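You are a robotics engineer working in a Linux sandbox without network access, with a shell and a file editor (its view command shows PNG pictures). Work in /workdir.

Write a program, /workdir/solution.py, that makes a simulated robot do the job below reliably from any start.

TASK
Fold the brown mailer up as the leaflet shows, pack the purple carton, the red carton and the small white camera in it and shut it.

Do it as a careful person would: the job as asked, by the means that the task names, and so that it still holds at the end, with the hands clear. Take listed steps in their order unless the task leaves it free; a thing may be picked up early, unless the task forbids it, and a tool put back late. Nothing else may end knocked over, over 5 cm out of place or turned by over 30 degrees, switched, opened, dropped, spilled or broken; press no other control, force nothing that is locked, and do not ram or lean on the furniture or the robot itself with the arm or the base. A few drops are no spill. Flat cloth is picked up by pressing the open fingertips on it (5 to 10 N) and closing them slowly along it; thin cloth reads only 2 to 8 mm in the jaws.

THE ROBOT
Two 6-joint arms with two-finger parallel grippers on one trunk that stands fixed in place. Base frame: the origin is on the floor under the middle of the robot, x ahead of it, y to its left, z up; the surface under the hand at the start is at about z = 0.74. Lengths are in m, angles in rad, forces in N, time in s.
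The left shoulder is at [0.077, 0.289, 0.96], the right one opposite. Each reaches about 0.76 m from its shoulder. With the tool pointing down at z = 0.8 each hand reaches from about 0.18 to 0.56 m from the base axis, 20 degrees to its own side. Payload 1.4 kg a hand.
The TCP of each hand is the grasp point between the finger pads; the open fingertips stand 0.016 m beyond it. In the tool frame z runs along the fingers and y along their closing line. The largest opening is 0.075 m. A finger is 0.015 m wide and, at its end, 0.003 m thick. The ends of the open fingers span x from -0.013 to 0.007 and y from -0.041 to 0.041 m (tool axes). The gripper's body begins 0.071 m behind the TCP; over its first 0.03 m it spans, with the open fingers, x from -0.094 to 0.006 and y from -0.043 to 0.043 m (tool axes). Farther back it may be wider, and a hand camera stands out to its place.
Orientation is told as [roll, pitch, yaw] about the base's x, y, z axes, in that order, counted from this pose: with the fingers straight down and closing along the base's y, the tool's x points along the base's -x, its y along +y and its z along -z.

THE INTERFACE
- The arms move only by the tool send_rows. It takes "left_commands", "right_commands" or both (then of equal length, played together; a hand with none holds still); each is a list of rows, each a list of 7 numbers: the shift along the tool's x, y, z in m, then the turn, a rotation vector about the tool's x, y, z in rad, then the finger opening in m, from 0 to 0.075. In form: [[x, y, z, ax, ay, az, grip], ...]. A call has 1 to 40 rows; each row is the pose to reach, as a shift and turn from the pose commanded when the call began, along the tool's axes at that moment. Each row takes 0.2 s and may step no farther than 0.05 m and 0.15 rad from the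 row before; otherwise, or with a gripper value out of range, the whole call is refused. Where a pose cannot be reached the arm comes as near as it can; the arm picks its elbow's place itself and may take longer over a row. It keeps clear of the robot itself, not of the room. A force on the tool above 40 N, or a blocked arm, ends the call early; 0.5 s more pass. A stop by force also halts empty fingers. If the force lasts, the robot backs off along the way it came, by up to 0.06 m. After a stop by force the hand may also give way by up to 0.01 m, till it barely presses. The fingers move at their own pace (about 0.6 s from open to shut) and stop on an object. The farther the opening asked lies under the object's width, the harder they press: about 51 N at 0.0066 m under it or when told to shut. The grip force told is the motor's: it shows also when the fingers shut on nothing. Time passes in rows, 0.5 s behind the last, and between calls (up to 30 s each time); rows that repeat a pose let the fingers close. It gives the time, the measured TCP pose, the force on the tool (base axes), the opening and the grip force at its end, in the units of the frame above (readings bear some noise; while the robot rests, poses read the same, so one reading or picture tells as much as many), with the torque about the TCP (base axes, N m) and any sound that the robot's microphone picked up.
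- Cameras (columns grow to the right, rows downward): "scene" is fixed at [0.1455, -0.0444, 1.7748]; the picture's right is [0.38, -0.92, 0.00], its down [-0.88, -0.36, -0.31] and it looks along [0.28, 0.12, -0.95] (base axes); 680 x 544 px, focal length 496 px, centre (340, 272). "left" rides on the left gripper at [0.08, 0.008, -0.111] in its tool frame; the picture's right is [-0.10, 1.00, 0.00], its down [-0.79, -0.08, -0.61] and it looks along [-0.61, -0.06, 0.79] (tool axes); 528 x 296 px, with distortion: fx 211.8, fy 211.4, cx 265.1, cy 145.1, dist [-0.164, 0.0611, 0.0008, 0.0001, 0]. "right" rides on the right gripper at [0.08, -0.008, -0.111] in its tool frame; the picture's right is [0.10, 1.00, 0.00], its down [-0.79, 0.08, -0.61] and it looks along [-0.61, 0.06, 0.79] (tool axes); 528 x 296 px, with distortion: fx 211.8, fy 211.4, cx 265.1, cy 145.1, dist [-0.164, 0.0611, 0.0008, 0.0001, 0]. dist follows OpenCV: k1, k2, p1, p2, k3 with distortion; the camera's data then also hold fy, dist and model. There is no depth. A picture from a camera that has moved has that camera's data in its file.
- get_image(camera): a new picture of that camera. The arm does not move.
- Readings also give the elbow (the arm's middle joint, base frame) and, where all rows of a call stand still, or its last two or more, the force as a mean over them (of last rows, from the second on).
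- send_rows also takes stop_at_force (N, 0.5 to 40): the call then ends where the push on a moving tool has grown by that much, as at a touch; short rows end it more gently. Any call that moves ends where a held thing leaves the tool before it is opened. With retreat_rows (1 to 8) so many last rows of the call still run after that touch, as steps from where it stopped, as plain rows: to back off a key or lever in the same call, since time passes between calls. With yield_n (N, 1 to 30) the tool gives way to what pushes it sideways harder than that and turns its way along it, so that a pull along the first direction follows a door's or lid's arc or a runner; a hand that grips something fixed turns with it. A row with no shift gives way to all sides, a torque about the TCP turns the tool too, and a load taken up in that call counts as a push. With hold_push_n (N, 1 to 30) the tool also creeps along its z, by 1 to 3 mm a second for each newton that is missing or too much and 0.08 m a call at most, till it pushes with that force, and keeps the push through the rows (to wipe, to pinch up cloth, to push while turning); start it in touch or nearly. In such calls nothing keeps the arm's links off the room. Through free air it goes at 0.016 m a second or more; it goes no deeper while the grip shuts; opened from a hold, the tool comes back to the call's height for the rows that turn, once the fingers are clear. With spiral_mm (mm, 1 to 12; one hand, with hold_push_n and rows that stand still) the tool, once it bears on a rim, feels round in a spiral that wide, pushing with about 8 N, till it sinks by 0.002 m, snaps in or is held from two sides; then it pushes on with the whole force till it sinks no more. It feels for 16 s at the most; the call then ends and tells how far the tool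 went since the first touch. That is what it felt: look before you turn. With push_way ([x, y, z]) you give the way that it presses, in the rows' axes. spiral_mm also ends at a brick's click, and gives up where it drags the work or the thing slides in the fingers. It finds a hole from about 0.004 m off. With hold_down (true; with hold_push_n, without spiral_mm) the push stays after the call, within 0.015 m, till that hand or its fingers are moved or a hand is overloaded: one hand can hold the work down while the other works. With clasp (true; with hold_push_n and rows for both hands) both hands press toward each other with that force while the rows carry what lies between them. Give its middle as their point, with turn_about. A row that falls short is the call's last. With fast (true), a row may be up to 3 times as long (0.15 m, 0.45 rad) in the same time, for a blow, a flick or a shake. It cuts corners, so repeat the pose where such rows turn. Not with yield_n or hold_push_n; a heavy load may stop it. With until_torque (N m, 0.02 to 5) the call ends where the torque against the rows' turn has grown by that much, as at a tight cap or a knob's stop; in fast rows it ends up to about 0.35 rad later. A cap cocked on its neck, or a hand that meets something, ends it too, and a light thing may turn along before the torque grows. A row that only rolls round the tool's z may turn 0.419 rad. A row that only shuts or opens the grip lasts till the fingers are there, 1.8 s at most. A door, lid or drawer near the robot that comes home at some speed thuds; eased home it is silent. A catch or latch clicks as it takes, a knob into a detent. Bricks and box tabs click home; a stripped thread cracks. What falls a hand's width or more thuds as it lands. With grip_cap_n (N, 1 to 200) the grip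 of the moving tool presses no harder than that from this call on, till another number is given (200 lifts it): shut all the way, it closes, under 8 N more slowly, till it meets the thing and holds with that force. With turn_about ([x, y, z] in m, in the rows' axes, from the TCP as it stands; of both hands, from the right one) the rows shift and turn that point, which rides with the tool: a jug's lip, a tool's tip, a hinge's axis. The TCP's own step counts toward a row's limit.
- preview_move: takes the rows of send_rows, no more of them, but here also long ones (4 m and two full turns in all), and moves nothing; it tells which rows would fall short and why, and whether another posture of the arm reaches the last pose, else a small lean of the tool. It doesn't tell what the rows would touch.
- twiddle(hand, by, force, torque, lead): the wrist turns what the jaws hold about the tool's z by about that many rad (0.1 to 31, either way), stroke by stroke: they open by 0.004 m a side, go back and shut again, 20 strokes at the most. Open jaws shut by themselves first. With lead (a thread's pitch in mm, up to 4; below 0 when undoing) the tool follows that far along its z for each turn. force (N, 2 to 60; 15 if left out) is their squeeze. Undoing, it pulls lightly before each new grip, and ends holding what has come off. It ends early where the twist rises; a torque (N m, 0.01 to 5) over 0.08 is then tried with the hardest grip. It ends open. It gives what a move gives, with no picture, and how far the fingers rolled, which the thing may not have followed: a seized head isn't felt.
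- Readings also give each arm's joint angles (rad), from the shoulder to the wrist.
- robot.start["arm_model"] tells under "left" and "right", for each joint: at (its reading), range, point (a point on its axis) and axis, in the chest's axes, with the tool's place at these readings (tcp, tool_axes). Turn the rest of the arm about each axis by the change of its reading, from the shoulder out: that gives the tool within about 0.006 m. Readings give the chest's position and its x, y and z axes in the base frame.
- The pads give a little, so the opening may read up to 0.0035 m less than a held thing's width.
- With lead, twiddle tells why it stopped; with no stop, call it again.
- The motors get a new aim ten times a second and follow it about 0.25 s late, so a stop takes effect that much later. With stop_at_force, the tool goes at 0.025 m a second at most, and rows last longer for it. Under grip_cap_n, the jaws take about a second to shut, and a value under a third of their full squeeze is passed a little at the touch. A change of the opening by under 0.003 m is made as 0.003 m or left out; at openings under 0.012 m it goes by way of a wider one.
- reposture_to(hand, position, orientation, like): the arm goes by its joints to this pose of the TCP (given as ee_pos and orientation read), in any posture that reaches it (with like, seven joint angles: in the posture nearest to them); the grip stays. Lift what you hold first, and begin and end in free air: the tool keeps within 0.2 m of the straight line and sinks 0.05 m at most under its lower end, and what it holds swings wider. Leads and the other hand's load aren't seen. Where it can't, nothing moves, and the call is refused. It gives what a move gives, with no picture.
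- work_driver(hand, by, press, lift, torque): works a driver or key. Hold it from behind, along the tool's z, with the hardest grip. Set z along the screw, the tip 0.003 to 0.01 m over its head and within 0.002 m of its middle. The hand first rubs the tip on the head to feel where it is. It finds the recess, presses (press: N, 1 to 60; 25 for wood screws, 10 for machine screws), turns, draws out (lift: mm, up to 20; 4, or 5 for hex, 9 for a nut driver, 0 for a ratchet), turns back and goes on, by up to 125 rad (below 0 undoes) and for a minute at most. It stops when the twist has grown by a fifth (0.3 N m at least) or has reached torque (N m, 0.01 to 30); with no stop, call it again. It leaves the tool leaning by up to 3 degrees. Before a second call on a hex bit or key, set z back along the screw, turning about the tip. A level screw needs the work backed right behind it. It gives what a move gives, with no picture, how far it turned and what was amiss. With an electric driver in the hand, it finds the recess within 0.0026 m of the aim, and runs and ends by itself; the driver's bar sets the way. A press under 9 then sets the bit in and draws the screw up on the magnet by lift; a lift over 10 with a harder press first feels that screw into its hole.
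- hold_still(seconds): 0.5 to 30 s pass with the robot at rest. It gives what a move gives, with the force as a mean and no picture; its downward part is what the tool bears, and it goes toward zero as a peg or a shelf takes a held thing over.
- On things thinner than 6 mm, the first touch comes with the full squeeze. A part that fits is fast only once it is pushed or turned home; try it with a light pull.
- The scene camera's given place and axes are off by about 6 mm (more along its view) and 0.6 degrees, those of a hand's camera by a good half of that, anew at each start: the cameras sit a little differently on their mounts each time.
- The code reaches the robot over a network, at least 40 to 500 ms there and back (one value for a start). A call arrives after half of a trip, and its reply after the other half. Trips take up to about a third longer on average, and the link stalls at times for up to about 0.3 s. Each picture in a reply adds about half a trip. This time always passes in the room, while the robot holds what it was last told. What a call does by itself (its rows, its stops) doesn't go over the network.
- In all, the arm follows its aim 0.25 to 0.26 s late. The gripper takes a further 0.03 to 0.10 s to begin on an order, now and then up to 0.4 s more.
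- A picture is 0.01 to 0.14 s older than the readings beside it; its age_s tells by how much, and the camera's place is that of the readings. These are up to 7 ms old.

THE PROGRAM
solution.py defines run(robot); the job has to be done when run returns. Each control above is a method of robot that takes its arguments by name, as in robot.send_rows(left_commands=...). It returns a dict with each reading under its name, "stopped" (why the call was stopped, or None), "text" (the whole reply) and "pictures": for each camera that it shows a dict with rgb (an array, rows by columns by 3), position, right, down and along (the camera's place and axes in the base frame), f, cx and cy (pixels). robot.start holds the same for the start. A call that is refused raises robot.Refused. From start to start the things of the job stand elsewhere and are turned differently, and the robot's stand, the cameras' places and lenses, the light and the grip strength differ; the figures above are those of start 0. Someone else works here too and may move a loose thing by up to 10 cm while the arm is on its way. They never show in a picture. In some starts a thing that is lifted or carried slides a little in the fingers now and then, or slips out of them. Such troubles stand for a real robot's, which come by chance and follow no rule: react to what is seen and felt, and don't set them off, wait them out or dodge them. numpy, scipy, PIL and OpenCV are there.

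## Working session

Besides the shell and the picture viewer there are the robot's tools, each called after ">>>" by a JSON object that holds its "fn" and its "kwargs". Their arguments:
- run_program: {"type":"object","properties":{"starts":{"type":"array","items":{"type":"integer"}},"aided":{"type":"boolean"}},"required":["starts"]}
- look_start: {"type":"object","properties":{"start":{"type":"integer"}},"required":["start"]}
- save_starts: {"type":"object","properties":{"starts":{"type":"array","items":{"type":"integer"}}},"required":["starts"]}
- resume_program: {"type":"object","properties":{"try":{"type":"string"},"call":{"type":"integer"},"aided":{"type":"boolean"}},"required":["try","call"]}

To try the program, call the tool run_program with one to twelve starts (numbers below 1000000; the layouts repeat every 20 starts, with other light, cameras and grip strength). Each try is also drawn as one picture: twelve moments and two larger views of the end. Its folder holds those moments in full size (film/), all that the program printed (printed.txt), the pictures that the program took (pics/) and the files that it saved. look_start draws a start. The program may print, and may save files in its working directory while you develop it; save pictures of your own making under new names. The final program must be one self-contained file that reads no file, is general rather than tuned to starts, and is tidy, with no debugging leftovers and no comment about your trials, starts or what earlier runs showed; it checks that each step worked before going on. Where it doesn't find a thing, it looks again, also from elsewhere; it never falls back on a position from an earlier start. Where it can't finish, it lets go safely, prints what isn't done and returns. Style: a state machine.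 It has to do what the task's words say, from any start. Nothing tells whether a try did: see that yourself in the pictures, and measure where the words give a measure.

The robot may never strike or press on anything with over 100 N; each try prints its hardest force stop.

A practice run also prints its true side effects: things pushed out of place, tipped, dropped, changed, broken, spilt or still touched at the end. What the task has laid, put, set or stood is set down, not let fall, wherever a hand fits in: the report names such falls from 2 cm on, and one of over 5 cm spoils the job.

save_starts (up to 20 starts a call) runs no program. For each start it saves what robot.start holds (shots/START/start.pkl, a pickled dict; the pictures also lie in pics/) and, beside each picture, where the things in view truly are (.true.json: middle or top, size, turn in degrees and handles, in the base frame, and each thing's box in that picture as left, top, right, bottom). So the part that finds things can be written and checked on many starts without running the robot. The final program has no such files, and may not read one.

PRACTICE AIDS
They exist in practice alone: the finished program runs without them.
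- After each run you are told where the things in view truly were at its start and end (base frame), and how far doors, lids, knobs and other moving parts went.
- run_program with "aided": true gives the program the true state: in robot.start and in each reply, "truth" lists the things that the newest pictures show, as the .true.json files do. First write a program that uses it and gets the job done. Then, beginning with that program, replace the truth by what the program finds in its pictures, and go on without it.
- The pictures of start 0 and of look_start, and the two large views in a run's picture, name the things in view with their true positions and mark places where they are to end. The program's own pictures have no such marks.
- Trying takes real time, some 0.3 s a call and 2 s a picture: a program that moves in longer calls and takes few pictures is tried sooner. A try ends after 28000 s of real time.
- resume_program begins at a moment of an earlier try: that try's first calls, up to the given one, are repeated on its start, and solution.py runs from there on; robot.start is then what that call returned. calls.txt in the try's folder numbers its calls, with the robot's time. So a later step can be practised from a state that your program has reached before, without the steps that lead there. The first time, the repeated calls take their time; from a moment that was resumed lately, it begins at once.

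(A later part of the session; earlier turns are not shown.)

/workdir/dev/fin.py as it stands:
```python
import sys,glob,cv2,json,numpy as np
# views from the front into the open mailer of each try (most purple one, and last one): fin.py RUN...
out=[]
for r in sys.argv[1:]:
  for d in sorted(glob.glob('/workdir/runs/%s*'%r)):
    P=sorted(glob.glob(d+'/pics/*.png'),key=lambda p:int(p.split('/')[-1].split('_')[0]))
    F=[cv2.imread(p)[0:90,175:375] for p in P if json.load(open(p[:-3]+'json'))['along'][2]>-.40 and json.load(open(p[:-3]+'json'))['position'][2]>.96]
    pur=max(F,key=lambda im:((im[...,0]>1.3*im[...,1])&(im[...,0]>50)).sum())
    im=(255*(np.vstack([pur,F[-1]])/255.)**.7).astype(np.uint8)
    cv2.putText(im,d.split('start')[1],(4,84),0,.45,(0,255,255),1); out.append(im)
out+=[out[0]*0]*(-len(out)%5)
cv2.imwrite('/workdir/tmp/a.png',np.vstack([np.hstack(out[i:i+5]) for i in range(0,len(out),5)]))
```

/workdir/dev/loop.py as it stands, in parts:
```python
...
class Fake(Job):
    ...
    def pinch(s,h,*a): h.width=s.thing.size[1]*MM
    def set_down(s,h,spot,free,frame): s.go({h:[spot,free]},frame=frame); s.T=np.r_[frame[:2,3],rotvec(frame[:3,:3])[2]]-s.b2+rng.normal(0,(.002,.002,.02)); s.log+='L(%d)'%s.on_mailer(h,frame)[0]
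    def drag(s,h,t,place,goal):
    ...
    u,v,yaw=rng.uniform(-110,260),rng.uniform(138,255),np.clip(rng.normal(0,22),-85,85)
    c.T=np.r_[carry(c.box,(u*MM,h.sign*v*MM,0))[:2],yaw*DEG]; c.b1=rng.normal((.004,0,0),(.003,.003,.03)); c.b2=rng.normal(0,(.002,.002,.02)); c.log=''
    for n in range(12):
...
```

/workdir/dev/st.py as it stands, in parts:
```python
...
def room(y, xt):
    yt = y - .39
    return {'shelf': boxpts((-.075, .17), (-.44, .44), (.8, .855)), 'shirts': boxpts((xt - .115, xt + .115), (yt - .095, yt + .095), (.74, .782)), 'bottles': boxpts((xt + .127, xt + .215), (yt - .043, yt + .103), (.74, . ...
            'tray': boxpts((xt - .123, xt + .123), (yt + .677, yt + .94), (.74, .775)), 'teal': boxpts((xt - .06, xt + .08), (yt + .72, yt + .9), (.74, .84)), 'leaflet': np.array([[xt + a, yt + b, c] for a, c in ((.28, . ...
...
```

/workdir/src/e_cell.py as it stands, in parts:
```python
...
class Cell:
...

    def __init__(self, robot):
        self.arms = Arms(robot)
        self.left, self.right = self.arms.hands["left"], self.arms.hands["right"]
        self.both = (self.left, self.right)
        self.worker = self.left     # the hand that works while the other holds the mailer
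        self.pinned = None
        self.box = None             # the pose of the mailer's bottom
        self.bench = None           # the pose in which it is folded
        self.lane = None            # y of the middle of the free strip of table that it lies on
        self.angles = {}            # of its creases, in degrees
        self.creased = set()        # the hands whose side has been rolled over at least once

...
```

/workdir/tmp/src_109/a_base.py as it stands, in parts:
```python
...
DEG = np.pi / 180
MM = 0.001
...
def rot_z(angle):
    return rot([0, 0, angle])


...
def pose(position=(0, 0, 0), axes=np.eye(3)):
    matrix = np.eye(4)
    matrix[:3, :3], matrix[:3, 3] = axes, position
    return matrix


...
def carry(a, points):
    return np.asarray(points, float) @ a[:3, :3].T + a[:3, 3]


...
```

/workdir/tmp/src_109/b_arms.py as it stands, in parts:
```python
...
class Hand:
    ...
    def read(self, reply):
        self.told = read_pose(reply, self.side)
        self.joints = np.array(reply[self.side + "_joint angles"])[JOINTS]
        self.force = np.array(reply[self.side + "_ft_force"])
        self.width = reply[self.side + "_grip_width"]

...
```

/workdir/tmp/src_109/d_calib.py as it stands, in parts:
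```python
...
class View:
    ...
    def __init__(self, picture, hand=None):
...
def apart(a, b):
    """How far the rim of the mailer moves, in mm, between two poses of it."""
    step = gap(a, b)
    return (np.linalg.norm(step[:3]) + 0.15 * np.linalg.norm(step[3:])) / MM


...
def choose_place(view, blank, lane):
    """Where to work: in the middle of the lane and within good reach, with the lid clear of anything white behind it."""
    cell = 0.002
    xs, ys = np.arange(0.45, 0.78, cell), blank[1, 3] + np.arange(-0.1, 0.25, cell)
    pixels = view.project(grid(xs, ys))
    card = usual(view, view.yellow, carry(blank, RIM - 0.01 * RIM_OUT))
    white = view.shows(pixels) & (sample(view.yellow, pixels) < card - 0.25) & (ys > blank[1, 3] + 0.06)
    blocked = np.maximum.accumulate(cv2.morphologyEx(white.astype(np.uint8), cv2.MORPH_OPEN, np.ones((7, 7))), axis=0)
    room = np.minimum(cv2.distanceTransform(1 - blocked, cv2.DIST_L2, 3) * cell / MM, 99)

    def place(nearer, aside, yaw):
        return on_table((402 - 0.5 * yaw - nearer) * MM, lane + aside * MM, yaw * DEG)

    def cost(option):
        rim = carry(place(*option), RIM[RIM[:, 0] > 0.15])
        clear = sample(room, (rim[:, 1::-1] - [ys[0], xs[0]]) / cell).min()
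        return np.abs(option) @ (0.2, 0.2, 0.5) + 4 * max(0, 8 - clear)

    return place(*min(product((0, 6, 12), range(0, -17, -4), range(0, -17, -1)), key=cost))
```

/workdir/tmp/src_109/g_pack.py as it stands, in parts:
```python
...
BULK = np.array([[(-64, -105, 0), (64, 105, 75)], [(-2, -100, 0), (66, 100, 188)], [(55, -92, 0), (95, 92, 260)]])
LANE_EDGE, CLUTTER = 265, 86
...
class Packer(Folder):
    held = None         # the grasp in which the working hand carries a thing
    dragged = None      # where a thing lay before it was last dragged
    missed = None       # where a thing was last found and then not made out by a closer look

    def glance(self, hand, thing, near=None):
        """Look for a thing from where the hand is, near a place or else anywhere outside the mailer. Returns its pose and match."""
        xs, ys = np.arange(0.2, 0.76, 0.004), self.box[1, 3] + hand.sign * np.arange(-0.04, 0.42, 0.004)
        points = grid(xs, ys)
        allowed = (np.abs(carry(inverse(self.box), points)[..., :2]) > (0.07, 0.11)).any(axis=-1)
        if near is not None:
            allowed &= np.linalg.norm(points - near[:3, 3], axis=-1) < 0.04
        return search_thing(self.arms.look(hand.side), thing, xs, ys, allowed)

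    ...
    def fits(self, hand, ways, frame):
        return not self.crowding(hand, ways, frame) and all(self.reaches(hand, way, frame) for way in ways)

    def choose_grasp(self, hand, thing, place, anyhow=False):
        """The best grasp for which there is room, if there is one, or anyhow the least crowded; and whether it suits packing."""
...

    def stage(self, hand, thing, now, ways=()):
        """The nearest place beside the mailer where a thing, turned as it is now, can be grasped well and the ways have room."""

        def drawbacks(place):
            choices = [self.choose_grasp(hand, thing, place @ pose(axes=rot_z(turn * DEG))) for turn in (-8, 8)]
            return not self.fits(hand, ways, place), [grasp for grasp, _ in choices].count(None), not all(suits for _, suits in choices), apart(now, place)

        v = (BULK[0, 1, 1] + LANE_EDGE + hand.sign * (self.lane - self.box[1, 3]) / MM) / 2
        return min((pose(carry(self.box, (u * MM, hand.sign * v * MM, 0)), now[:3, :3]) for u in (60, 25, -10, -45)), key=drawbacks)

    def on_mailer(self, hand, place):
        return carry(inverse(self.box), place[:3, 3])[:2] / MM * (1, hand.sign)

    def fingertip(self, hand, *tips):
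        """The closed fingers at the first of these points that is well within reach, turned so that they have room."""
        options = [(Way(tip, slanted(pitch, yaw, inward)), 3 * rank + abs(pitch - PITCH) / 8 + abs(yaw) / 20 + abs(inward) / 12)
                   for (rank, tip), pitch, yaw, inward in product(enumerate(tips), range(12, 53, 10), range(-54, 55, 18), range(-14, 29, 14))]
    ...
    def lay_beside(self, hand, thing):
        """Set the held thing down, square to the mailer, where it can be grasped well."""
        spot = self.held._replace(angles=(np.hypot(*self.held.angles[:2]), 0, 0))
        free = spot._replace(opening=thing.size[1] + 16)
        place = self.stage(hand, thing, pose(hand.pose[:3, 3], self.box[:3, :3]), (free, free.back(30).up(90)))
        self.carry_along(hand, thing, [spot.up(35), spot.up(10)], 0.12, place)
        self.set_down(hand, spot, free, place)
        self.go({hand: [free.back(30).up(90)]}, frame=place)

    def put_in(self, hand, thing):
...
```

```bash
cd /workdir; export OMP_NUM_THREADS=1 OPENBLAS_NUM_THREADS=1; sed -i 's/c.b2=rng.normal(0,(.002,.002,.02))/c.b2=rng.normal(0,(.002,.002,.02)); c.b3=rng.normal((-.003,0,0),(.003,.002,.02))/; s/\]-s.b2+rng/]+s.b3+rng/' dev/loop.py; python3 dev/loop.py 3 700 > tmp/l1.txt & python3 dev/loop.py 4 700 > tmp/l2.txt; wait; cat tmp/l1.txt tmp/l2.txt | cut -c1-150 | head -70
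```

```text
l lane -64 box 409 -35 | u21 v213 yaw13 D(24).D(24).L(24).L(-10).D(-10).L(0) 
l lane 17 box 417 4 | u-96 v167 yaw-12 L(-44).L(-44).L(-44).L(-44).L(-44).L(-44).L(-4 
r lane -57 box 413 -34 | u-71 v188 yaw28 L(-44).L(-44).L(-44).L(-44).L(-44).L(-44).L(-4 
r lane -29 box 412 -12 | u-73 v196 yaw22 L(-44).L(-44).L(-44).L(-44).L(-44).L(-44).L(-4 
r lane 42 box 418 4 | u212 v193 yaw10 D(60).L(60).D(60).L(60).L(60).L(60).L(60).L(60 
r lane -64 box 410 -41 | u-99 v248 yaw-19 D(-45).L(-45).L(-45).L(-45).L(-45).L(-45).L(-4 
l lane -37 box 409 -7 | u-62 v229 yaw-7 D(-44).D(-44).L(-9).D(-9).L(0) 
l lane -27 box 396 1 | u233 v208 yaw-28 D(-44).D(-44).D(-44).L(-10).L(0) 
l lane -67 box 410 -48 | u-98 v199 yaw-30 D(-44).L(-44).L(-44).L(-44).L(0) 
r lane -3 box 400 -5 | u-100 v145 yaw9 L(-44).L(-44).L(-44).L(-44).L(-44).L(-44).L(-4 
l lane -57 box 408 -30 | u220 v210 yaw9 D(60).D(60).L(25).D(25).L(25).L(0) 
l lane 58 box 409 46 | u-96 v235 yaw-12 D(-45).L(-45).L(-45).L(-45).L(-45).L(-45).L(-4 
[(0, 200), (1, 352), (2, 114), (3, 22), (4, 3), (5, 2), (7, 1), (8, 1), (9, 1), (99, 4)] 249
l lane 101 box 411 81 | u-25 v231 yaw15 L(-44).L(-44).L(-44).L(-44).L(-44).L(-44).L(0) 
r lane 124 box 411 104 | u-86 v165 yaw16 L(-44).L(-44).L(-44).L(-44).L(-44).L(-44).L(-4 
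l lane 64 box 405 32 | u-80 v144 yaw-8 L(-44).L(-44).L(-44).L(-44).L(-44).L(-44).L(0) 
l lane 58 box 419 39 | u-82 v204 yaw32 L(-44).L(-44).L(-44).L(-44).L(-44).L(0) 
l lane -67 box 416 -48 | u242 v159 yaw-37 D(-44).D(-44).L(-44).L(-44).L(-44).L(-44).L(-4 
r lane 126 box 417 99 | u236 v202 yaw-35 D(-10).D(-10).D(-10).L(-10).L(0) 
r lane 45 box 410 32 | u-71 v229 yaw-29 D(-44).L(-44).L(-44).L(-44).L(0) 
r lane 56 box 407 39 | u-69 v225 yaw-13 D(-44).L(-44).L(-44).L(-44).L(-44).L(-44).L(-4 
l lane 81 box 410 64 | u-93 v188 yaw29 L(-45).L(-45).L(-45).L(-45).L(-45).L(-45).L(-4 
r lane 123 box 409 107 | u37 v182 yaw38 D(-44).L(-44).L(-44).L(-44).L(-44).L(-44).L(-4 
l lane -48 box 420 -18 | u187 v176 yaw-2 D(60).D(60).L(60).L(60).L(60).L(0) 
l lane -62 box 411 -40 | u204 v197 yaw26 D(60).D(25).D(25).L(25).L(0) 
r lane 74 box 416 44 | u256 v229 yaw-24 D(-45).L(-45).L(-45).L(-45).L(-45).L(-45).L(-4 
l lane -36 box 410 -5 | u119 v219 yaw-6 D(60).D(60).L(60).L(60).L(60).L(60).L(24).D(-4 
r lane 126 box 407 101 | u-64 v245 yaw36 D(-44).L(-44).L(-44).L(-44).L(0) 
l lane 51 box 402 36 | u-34 v225 yaw0 D(-44).L(-44).L(-44).L(-44).L(-44).L(-44).L(-4 
r lane 4 box 420 -8 | u-40 v140 yaw33 D(-45).L(-45).L(-45).L(-45).L(-45).L(-45).L(-4 
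l lane -39 box 398 -6 | u-68 v148 yaw34 D(-44).L(24).D(24).L(24).L(24).L(24).L(24).L(2 
l lane -32 box 408 -18 | u-96 v210 yaw-11 D(-45).L(-45).L(-45).L(-45).L(-45).L(-45).L(-4 
[(0, 179), (1, 358), (2, 123), (3, 21), (4, 4), (5, 2), (6, 2), (7, 1), (99, 10)] 274
```

```bash
cd /workdir; python3 - <<'E'
def sub(f,a,b):
    s=open(f).read(); assert s.count(a)==1,(f,a); open(f,'w').write(s.replace(a,b))
def between(f,a,b,new):
    s=open(f).read(); i=s.index(a); j=s.index(b,i); open(f,'w').write(s[:i]+new+s[j:])
f='src/g_pack.py'
between(f,'    held = None  ','    def glance(','''    def __init__(self, robot):
        super().__init__(robot)
        self.held = None            # the grasp in which the working hand carries a thing
        self.dragged = None         # where a thing lay before it was last dragged
        self.missed = None          # where a thing was last found and then not made out by a closer look
        self.staged = Counter()     # how often each thing has been brought to each place beside the mailer

''')
between(f,'    def stage(','    def on_mailer(','''    def stage(self, hand, thing, now, ways=()):
        """The nearest place beside the mailer where a thing, turned about as it is now, can be grasped well and the ways have room."""
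        v = (BULK[0, 1, 1] + LANE_EDGE + hand.sign * (self.lane - self.box[1, 3]) / MM) / 2
        places = {u: pose(carry(self.box, (u * MM, hand.sign * v * MM, 0)), now[:3, :3]) for u in (60, 25, -10, -45)}
        errors = [pose((shift * MM, 0, 0), rot_z(turn * DEG)) for shift, turn in product((-10, 6), (-8, 8))]

        def drawbacks(u):
            grasps, suits = zip(*(self.choose_grasp(hand, thing, places[u] @ error) for error in errors))
            in_vain = self.staged[thing, u] // 2
            return not self.fits(hand, ways, places[u]), in_vain, grasps.count(None), suits.count(False), apart(now, places[u])

        best = min(places, key=drawbacks)
        self.staged[thing, best] += 1
        return places[best]

''')
sub('src/d_calib.py','np.minimum(cv2.distanceTransform(1 - blocked, cv2.DIST_L2, 3) * cell / MM, 99)','np.minimum(cv2.distanceTransform(1 - blocked, cv2.DIST_L2, 3), 50) * cell / MM')
E
export OMP_NUM_THREADS=1 OPENBLAS_NUM_THREADS=1; python3 dev/loop.py 3 700 > tmp/l1.txt & python3 dev/loop.py 4 700 > tmp/l2.txt; wait; cat tmp/l1.txt tmp/l2.txt | cut -c1-150 | head -40
```

```text
r lane 103 box 405 76 | u130 v160 yaw-40 D(-44).D(-44).D(-10).D(-10).L(25).L(0) 
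l lane -50 box 416 -23 | u190 v210 yaw4 D(-44).D(-44).D(-10).L(-10).D(25).D(25).L(0) 
l lane -43 box 411 -13 | u-99 v182 yaw-28 D(-45).L(25).D(25).L(60).L(0) 
l lane -36 box 415 -8 | u-59 v143 yaw21 D(25).D(-44).D(60).L(25).D(60).L(0) 
l lane -63 box 402 -37 | u34 v164 yaw-24 D(-44).D(-44).L(-9).D(-9).L(25).L(0) 
l lane -52 box 414 -21 | u-81 v214 yaw-9 D(-44).D(-44).L(-9).D(-9).L(0) 
r lane 42 box 418 4 | u212 v193 yaw10 D(60).L(60).D(24).D(24).L(-10).D(-10).L(-44).D 
r lane 34 box 412 -1 | u159 v211 yaw-19 D(-44).D(-44).L(-9).L(-9).D(25).L(0) 
r lane 80 box 415 43 | u67 v142 yaw40 D(-44).D(-44).D(60).D(60).L(25).D(25).L(0) 
r lane 54 box 415 25 | u-23 v194 yaw2 D(-10).D(-10).L(25).L(25).L(0) 
r lane 127 box 407 92 | u84 v161 yaw-30 D(-44).D(-44).L(24).D(24).L(60).D(60).L(0) 
r lane 77 box 407 44 | u203 v251 yaw-32 D(-44).L(-9).D(-9).L(24).D(24).L(0) 
r lane 122 box 409 92 | u73 v144 yaw9 D(59).D(-45).D(-45).L(-10).L(0) 
l lane -67 box 410 -35 | u-89 v150 yaw13 D(-44).D(-44).L(-10).D(-10).L(0) 
[(0, 190), (1, 375), (2, 108), (3, 13), (4, 5), (5, 5), (6, 3), (8, 1)] 387
l lane -39 box 414 -11 | u-6 v209 yaw-26 D(-44).D(-44).L(-10).L(-10).D(25).D(25).L(60). 
r lane 89 box 415 57 | u164 v219 yaw9 D(-9).D(-9).D(-45).L(25).D(25).L(60).D(60).L(0 
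r lane 113 box 419 81 | u-85 v151 yaw47 L(-10).D(-10).L(25).D(25).L(60).D(-45).D(-45). 
l lane -49 box 403 -22 | u-97 v249 yaw14 D(-10).D(24).D(24).L(60).L(0) 
[(0, 188), (1, 388), (2, 106), (3, 14), (4, 1), (7, 3)] 372
```

```bash
cd /workdir; python3 - <<'E'
def sub(f,a,b):
    s=open(f).read(); assert s.count(a)==1,(f,a); open(f,'w').write(s.replace(a,b))
f='src/g_pack.py'
sub(f,'''        self.dragged = None         # where a thing lay before it was last dragged
''','''        self.handled = None         # where a thing was last dragged from or laid; if it lies there, dragging does no good
''')
s=open(f).read().replace('self.dragged','self.handled'); open(f,'w').write(s)
sub(f,'''        self.set_down(hand, spot, free, place)
''','''        self.set_down(hand, spot, free, place)
        self.handled = place
''')
E
export OMP_NUM_THREADS=1 OPENBLAS_NUM_THREADS=1; python3 dev/loop.py 3 500 > tmp/l1.txt & python3 dev/loop.py 4 500 > tmp/l2.txt; wait; cat tmp/l1.txt tmp/l2.txt | cut -c1-150 | head -40; cat src/h_lid.py | head -60
```

```text
r lane 67 box 393 31 | u-4 v157 yaw9 D(-44).D(-44).L(60).L(60).L(-10).L(-10).L(0) 
l lane -23 box 409 3 | u103 v244 yaw-23 D(-44).D(-44).D(60).L(60).L(25).L(25).L(-9).L( 
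l lane -50 box 416 -23 | u190 v210 yaw4 D(-44).D(-44).D(-10).L(-10).L(0) 
l lane -36 box 415 -8 | u-59 v143 yaw21 D(25).D(-44).D(60).L(25).L(60).L(0) 
r lane 42 box 418 4 | u212 v193 yaw10 D(60).L(60).L(24).L(24).L(-10).L(-10).L(-44).L 
r lane 45 box 423 22 | u19 v254 yaw0 D(24).D(24).D(60).L(60).L(0) 
r lane 34 box 412 -1 | u159 v211 yaw-19 D(-44).D(-44).L(-9).L(-9).L(0) 
r lane 80 box 415 43 | u67 v142 yaw40 D(-44).D(-44).D(60).D(60).L(25).L(25).L(-10).L 
[(0, 134), (1, 282), (2, 65), (3, 11), (4, 3), (5, 1), (6, 1), (7, 1), (8, 1), (11, 1)] 287
l lane -39 box 414 -11 | u-6 v209 yaw-26 D(-44).D(-44).L(-10).L(-10).L(0) 
r lane 89 box 415 57 | u164 v219 yaw9 D(-9).D(-9).D(-45).L(25).L(0) 
l lane -65 box 414 -35 | u-40 v159 yaw-21 D(60).D(60).D(-45).D(-45).L(25).L(25).L(-10).L 
l lane -61 box 402 -34 | u49 v235 yaw14 D(60).D(60).L(24).L(24).L(-10).L(-10).L(0) 
r lane 46 box 411 12 | u192 v182 yaw-12 D(60).D(60).D(-44).D(-44).L(0) 
r lane 126 box 412 95 | u-9 v206 yaw-37 D(-45).L(24).L(24).L(59).L(59).L(0) 
[(0, 123), (1, 275), (2, 83), (3, 13), (4, 3), (5, 1), (6, 1), (7, 1)] 298


# ---------------------------------------------------------------- the lid

# The tuck flap's way into the mailer: the lid's angle and its own, the fingers' pitch and opening, and both torques in N mm.
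TUCK = np.array([(2, 0, 2, 0, 60, 0), (4, 20, 24, 0, 100, 220), (4, 40, 44, 0, 100, 220), (3, 60, 63, 0, 90, 220), (2, 78, 80, 0, 80, 220),
                 (6, 88, 74, 28, 150, 200), (12, 98, 66, 38, 220, 200), (19, 106, 58, 38, 230, 200), (27, 113, 52, 38, 230, 200),
                 (35, 120, 48, 38, 230, 200), (43, 125, 48, 38, 230, 200), (50, 122, 50, 0, 230, 140), (57, 119, 53, 0, 230, 120),
                 (64, 116, 56, 0, 230, 110)])
PINCHED = 4     # up to this step the flap lies between the jaws


class Closer(Packer):
    def hold_wall(self, hand, force=200):
        """Pinch a side wall near the front and press the mailer to the table by it."""
        across = Way((-8, 100, 54), (52, 0, 0), 34)
        self.go({hand: [across._replace(tip=(-20, 110, 125), angles=(35, 0, 0)), across._replace(tip=(-12, 100, 86))]})
        self.go({hand: [across]}, 0.08)
        pinch = across._replace(opening=10, grip=0)
        self.pinch(hand, pinch, force)
        if not 4 < hand.width / MM < 16:
            raise Trouble(f"the {hand.side} wall is not between the fingers")
        self.hold(hand, pinch._replace(push=-5 * UP))

    def bring(self, hand, place):
        """Slide the folded mailer to a place by one of its side walls."""
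        self.hold_wall(hand, 20)
        eased = self.pinned.way._replace(push=-1 * UP)
        self.go({hand: [eased]}, 0.06)
        self.box = place
        self.go({hand: [eased]}, 0.06, rest=2)
        self.leave_wall(hand)

    def leave_wall(self, hand):
        self.pinned = None
        here = Way(self.where(hand), (52, 0, 0), 30)
        self.go({hand: [here._replace(opening=10, grip=0)]}, 0.1)
        self.go({hand: [here, here._replace(tip=(-14, 100, 90)), here._replace(tip=(-20, 150, 115), angles=(35, 10, 0))]}, 0.12)

    def fold_wing(self, hand, last=170):
        """Fold a wing flat against the lid with a fingertip, so that it springs back to about a right angle."""

        def way(angle, extra=0.0):
            lean = np.interp(angle, (0, 20, 90, 140), (0, 6, 0, -8))
            point, onward = face("left wing", (132.5 + 50, 92 + 43), lid=lean, left_wing=angle)
            tilt = [np.interp(angle, (0, 90, 130, 170), values) for values in ((15, 22, 45, 52), (45, 42, 25, 15))]
            force = resistance(max(angle, 0), 111) / 43 * (angle > 0) + extra
            return Way(point - 5 * onward, (*tilt, 0), push=force * onward), onward

        behind = way(-15)[0]
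        self.go({hand: [behind._replace(tip=(0, 200, 130), angles=(15, 30, 0)), behind._replace(tip=(80, 195, 140))]})
        self.settle(hand, behind)
        self.drive(hand, way, np.linspace(10, last, 12), rigid=True)
        self.work(hand, [way(last, -0.5)[0]], 0.08, rigid=True, rest=10)
        back = [way(angle)[0]._replace(push=(0, 0, 0)) for angle in (150, 125, 100, 75)]
        self.work(hand, back + [back[-1]._replace(tip=(-10, 170, 135), angles=(25, 20, 0))], 0.14)

    @staticmethod
    def on_lid(angle, force=0.0, clear=0.0):
        """A fingertip on the lid's outer face, and the direction that shuts the lid."""
```

```bash
cd /workdir; diff <(cat src/*.py) solution.py; wc -l solution.py; python3 dev/fin.py 110
```

```text
633c633
<     room = np.minimum(cv2.distanceTransform(1 - blocked, cv2.DIST_L2, 3), 50) * cell / MM
---
>     room = np.minimum(cv2.distanceTransform(1 - blocked, cv2.DIST_L2, 3) * cell / MM, 99)
1410,1415c1410,1412
<     def __init__(self, robot):
<         super().__init__(robot)
<         self.held = None            # the grasp in which the working hand carries a thing
<         self.handled = None         # where a thing was last dragged from or laid; if it lies there, dragging does no good
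<         self.missed = None          # where a thing was last found and then not made out by a closer look
<         self.staged = Counter()     # how often each thing has been brought to each place beside the mailer
---
>     held = None         # the grasp in which the working hand carries a thing
>     dragged = None      # where a thing lay before it was last dragged
>     missed = None       # where a thing was last found and then not made out by a closer look
1491,1494c1488
<         """The nearest place beside the mailer where a thing, turned about as it is now, can be grasped well and the ways have room."""
<         v = (BULK[0, 1, 1] + LANE_EDGE + hand.sign * (self.lane - self.box[1, 3]) / MM) / 2
<         places = {u: pose(carry(self.box, (u * MM, hand.sign * v * MM, 0)), now[:3, :3]) for u in (60, 25, -10, -45)}
<         errors = [pose((shift * MM, 0, 0), rot_z(turn * DEG)) for shift, turn in product((-10, 6), (-8, 8))]
---
>         """The nearest place beside the mailer where a thing, turned as it is now, can be grasped well and the ways have room."""
1496,1503c1490,1495
<         def drawbacks(u):
<             grasps, suits = zip(*(self.choose_grasp(hand, thing, places[u] @ error) for error in errors))
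<             in_vain = self.staged[thing, u] // 2
<             return not self.fits(hand, ways, places[u]), in_vain, grasps.count(None), suits.count(False), apart(now, places[u])
< 
<         best = min(places, key=drawbacks)
<         self.staged[thing, best] += 1
<         return places[best]
---
>         def drawbacks(place):
>             choices = [self.choose_grasp(hand, thing, place @ pose(axes=rot_z(turn * DEG))) for turn in (-8, 8)]
>             return not self.fits(hand, ways, place), [grasp for grasp, _ in choices].count(None), not all(suits for _, suits in choices), apart(now, place)
> 
>         v = (BULK[0, 1, 1] + LANE_EDGE + hand.sign * (self.lane - self.box[1, 3]) / MM) / 2
>         return min((pose(carry(self.box, (u * MM, hand.sign * v * MM, 0)), now[:3, :3]) for u in (60, 25, -10, -45)), key=drawbacks)
1539c1531
<         stuck = self.handled is not None and np.linalg.norm(gap(self.handled, found)[:2]) < 0.015
---
>         stuck = self.dragged is not None and np.linalg.norm(gap(self.dragged, found)[:2]) < 0.015
1551c1543
<             self.handled = place
---
>             self.dragged = place
1589d1580
<         self.handled = place
2099 solution.py
```

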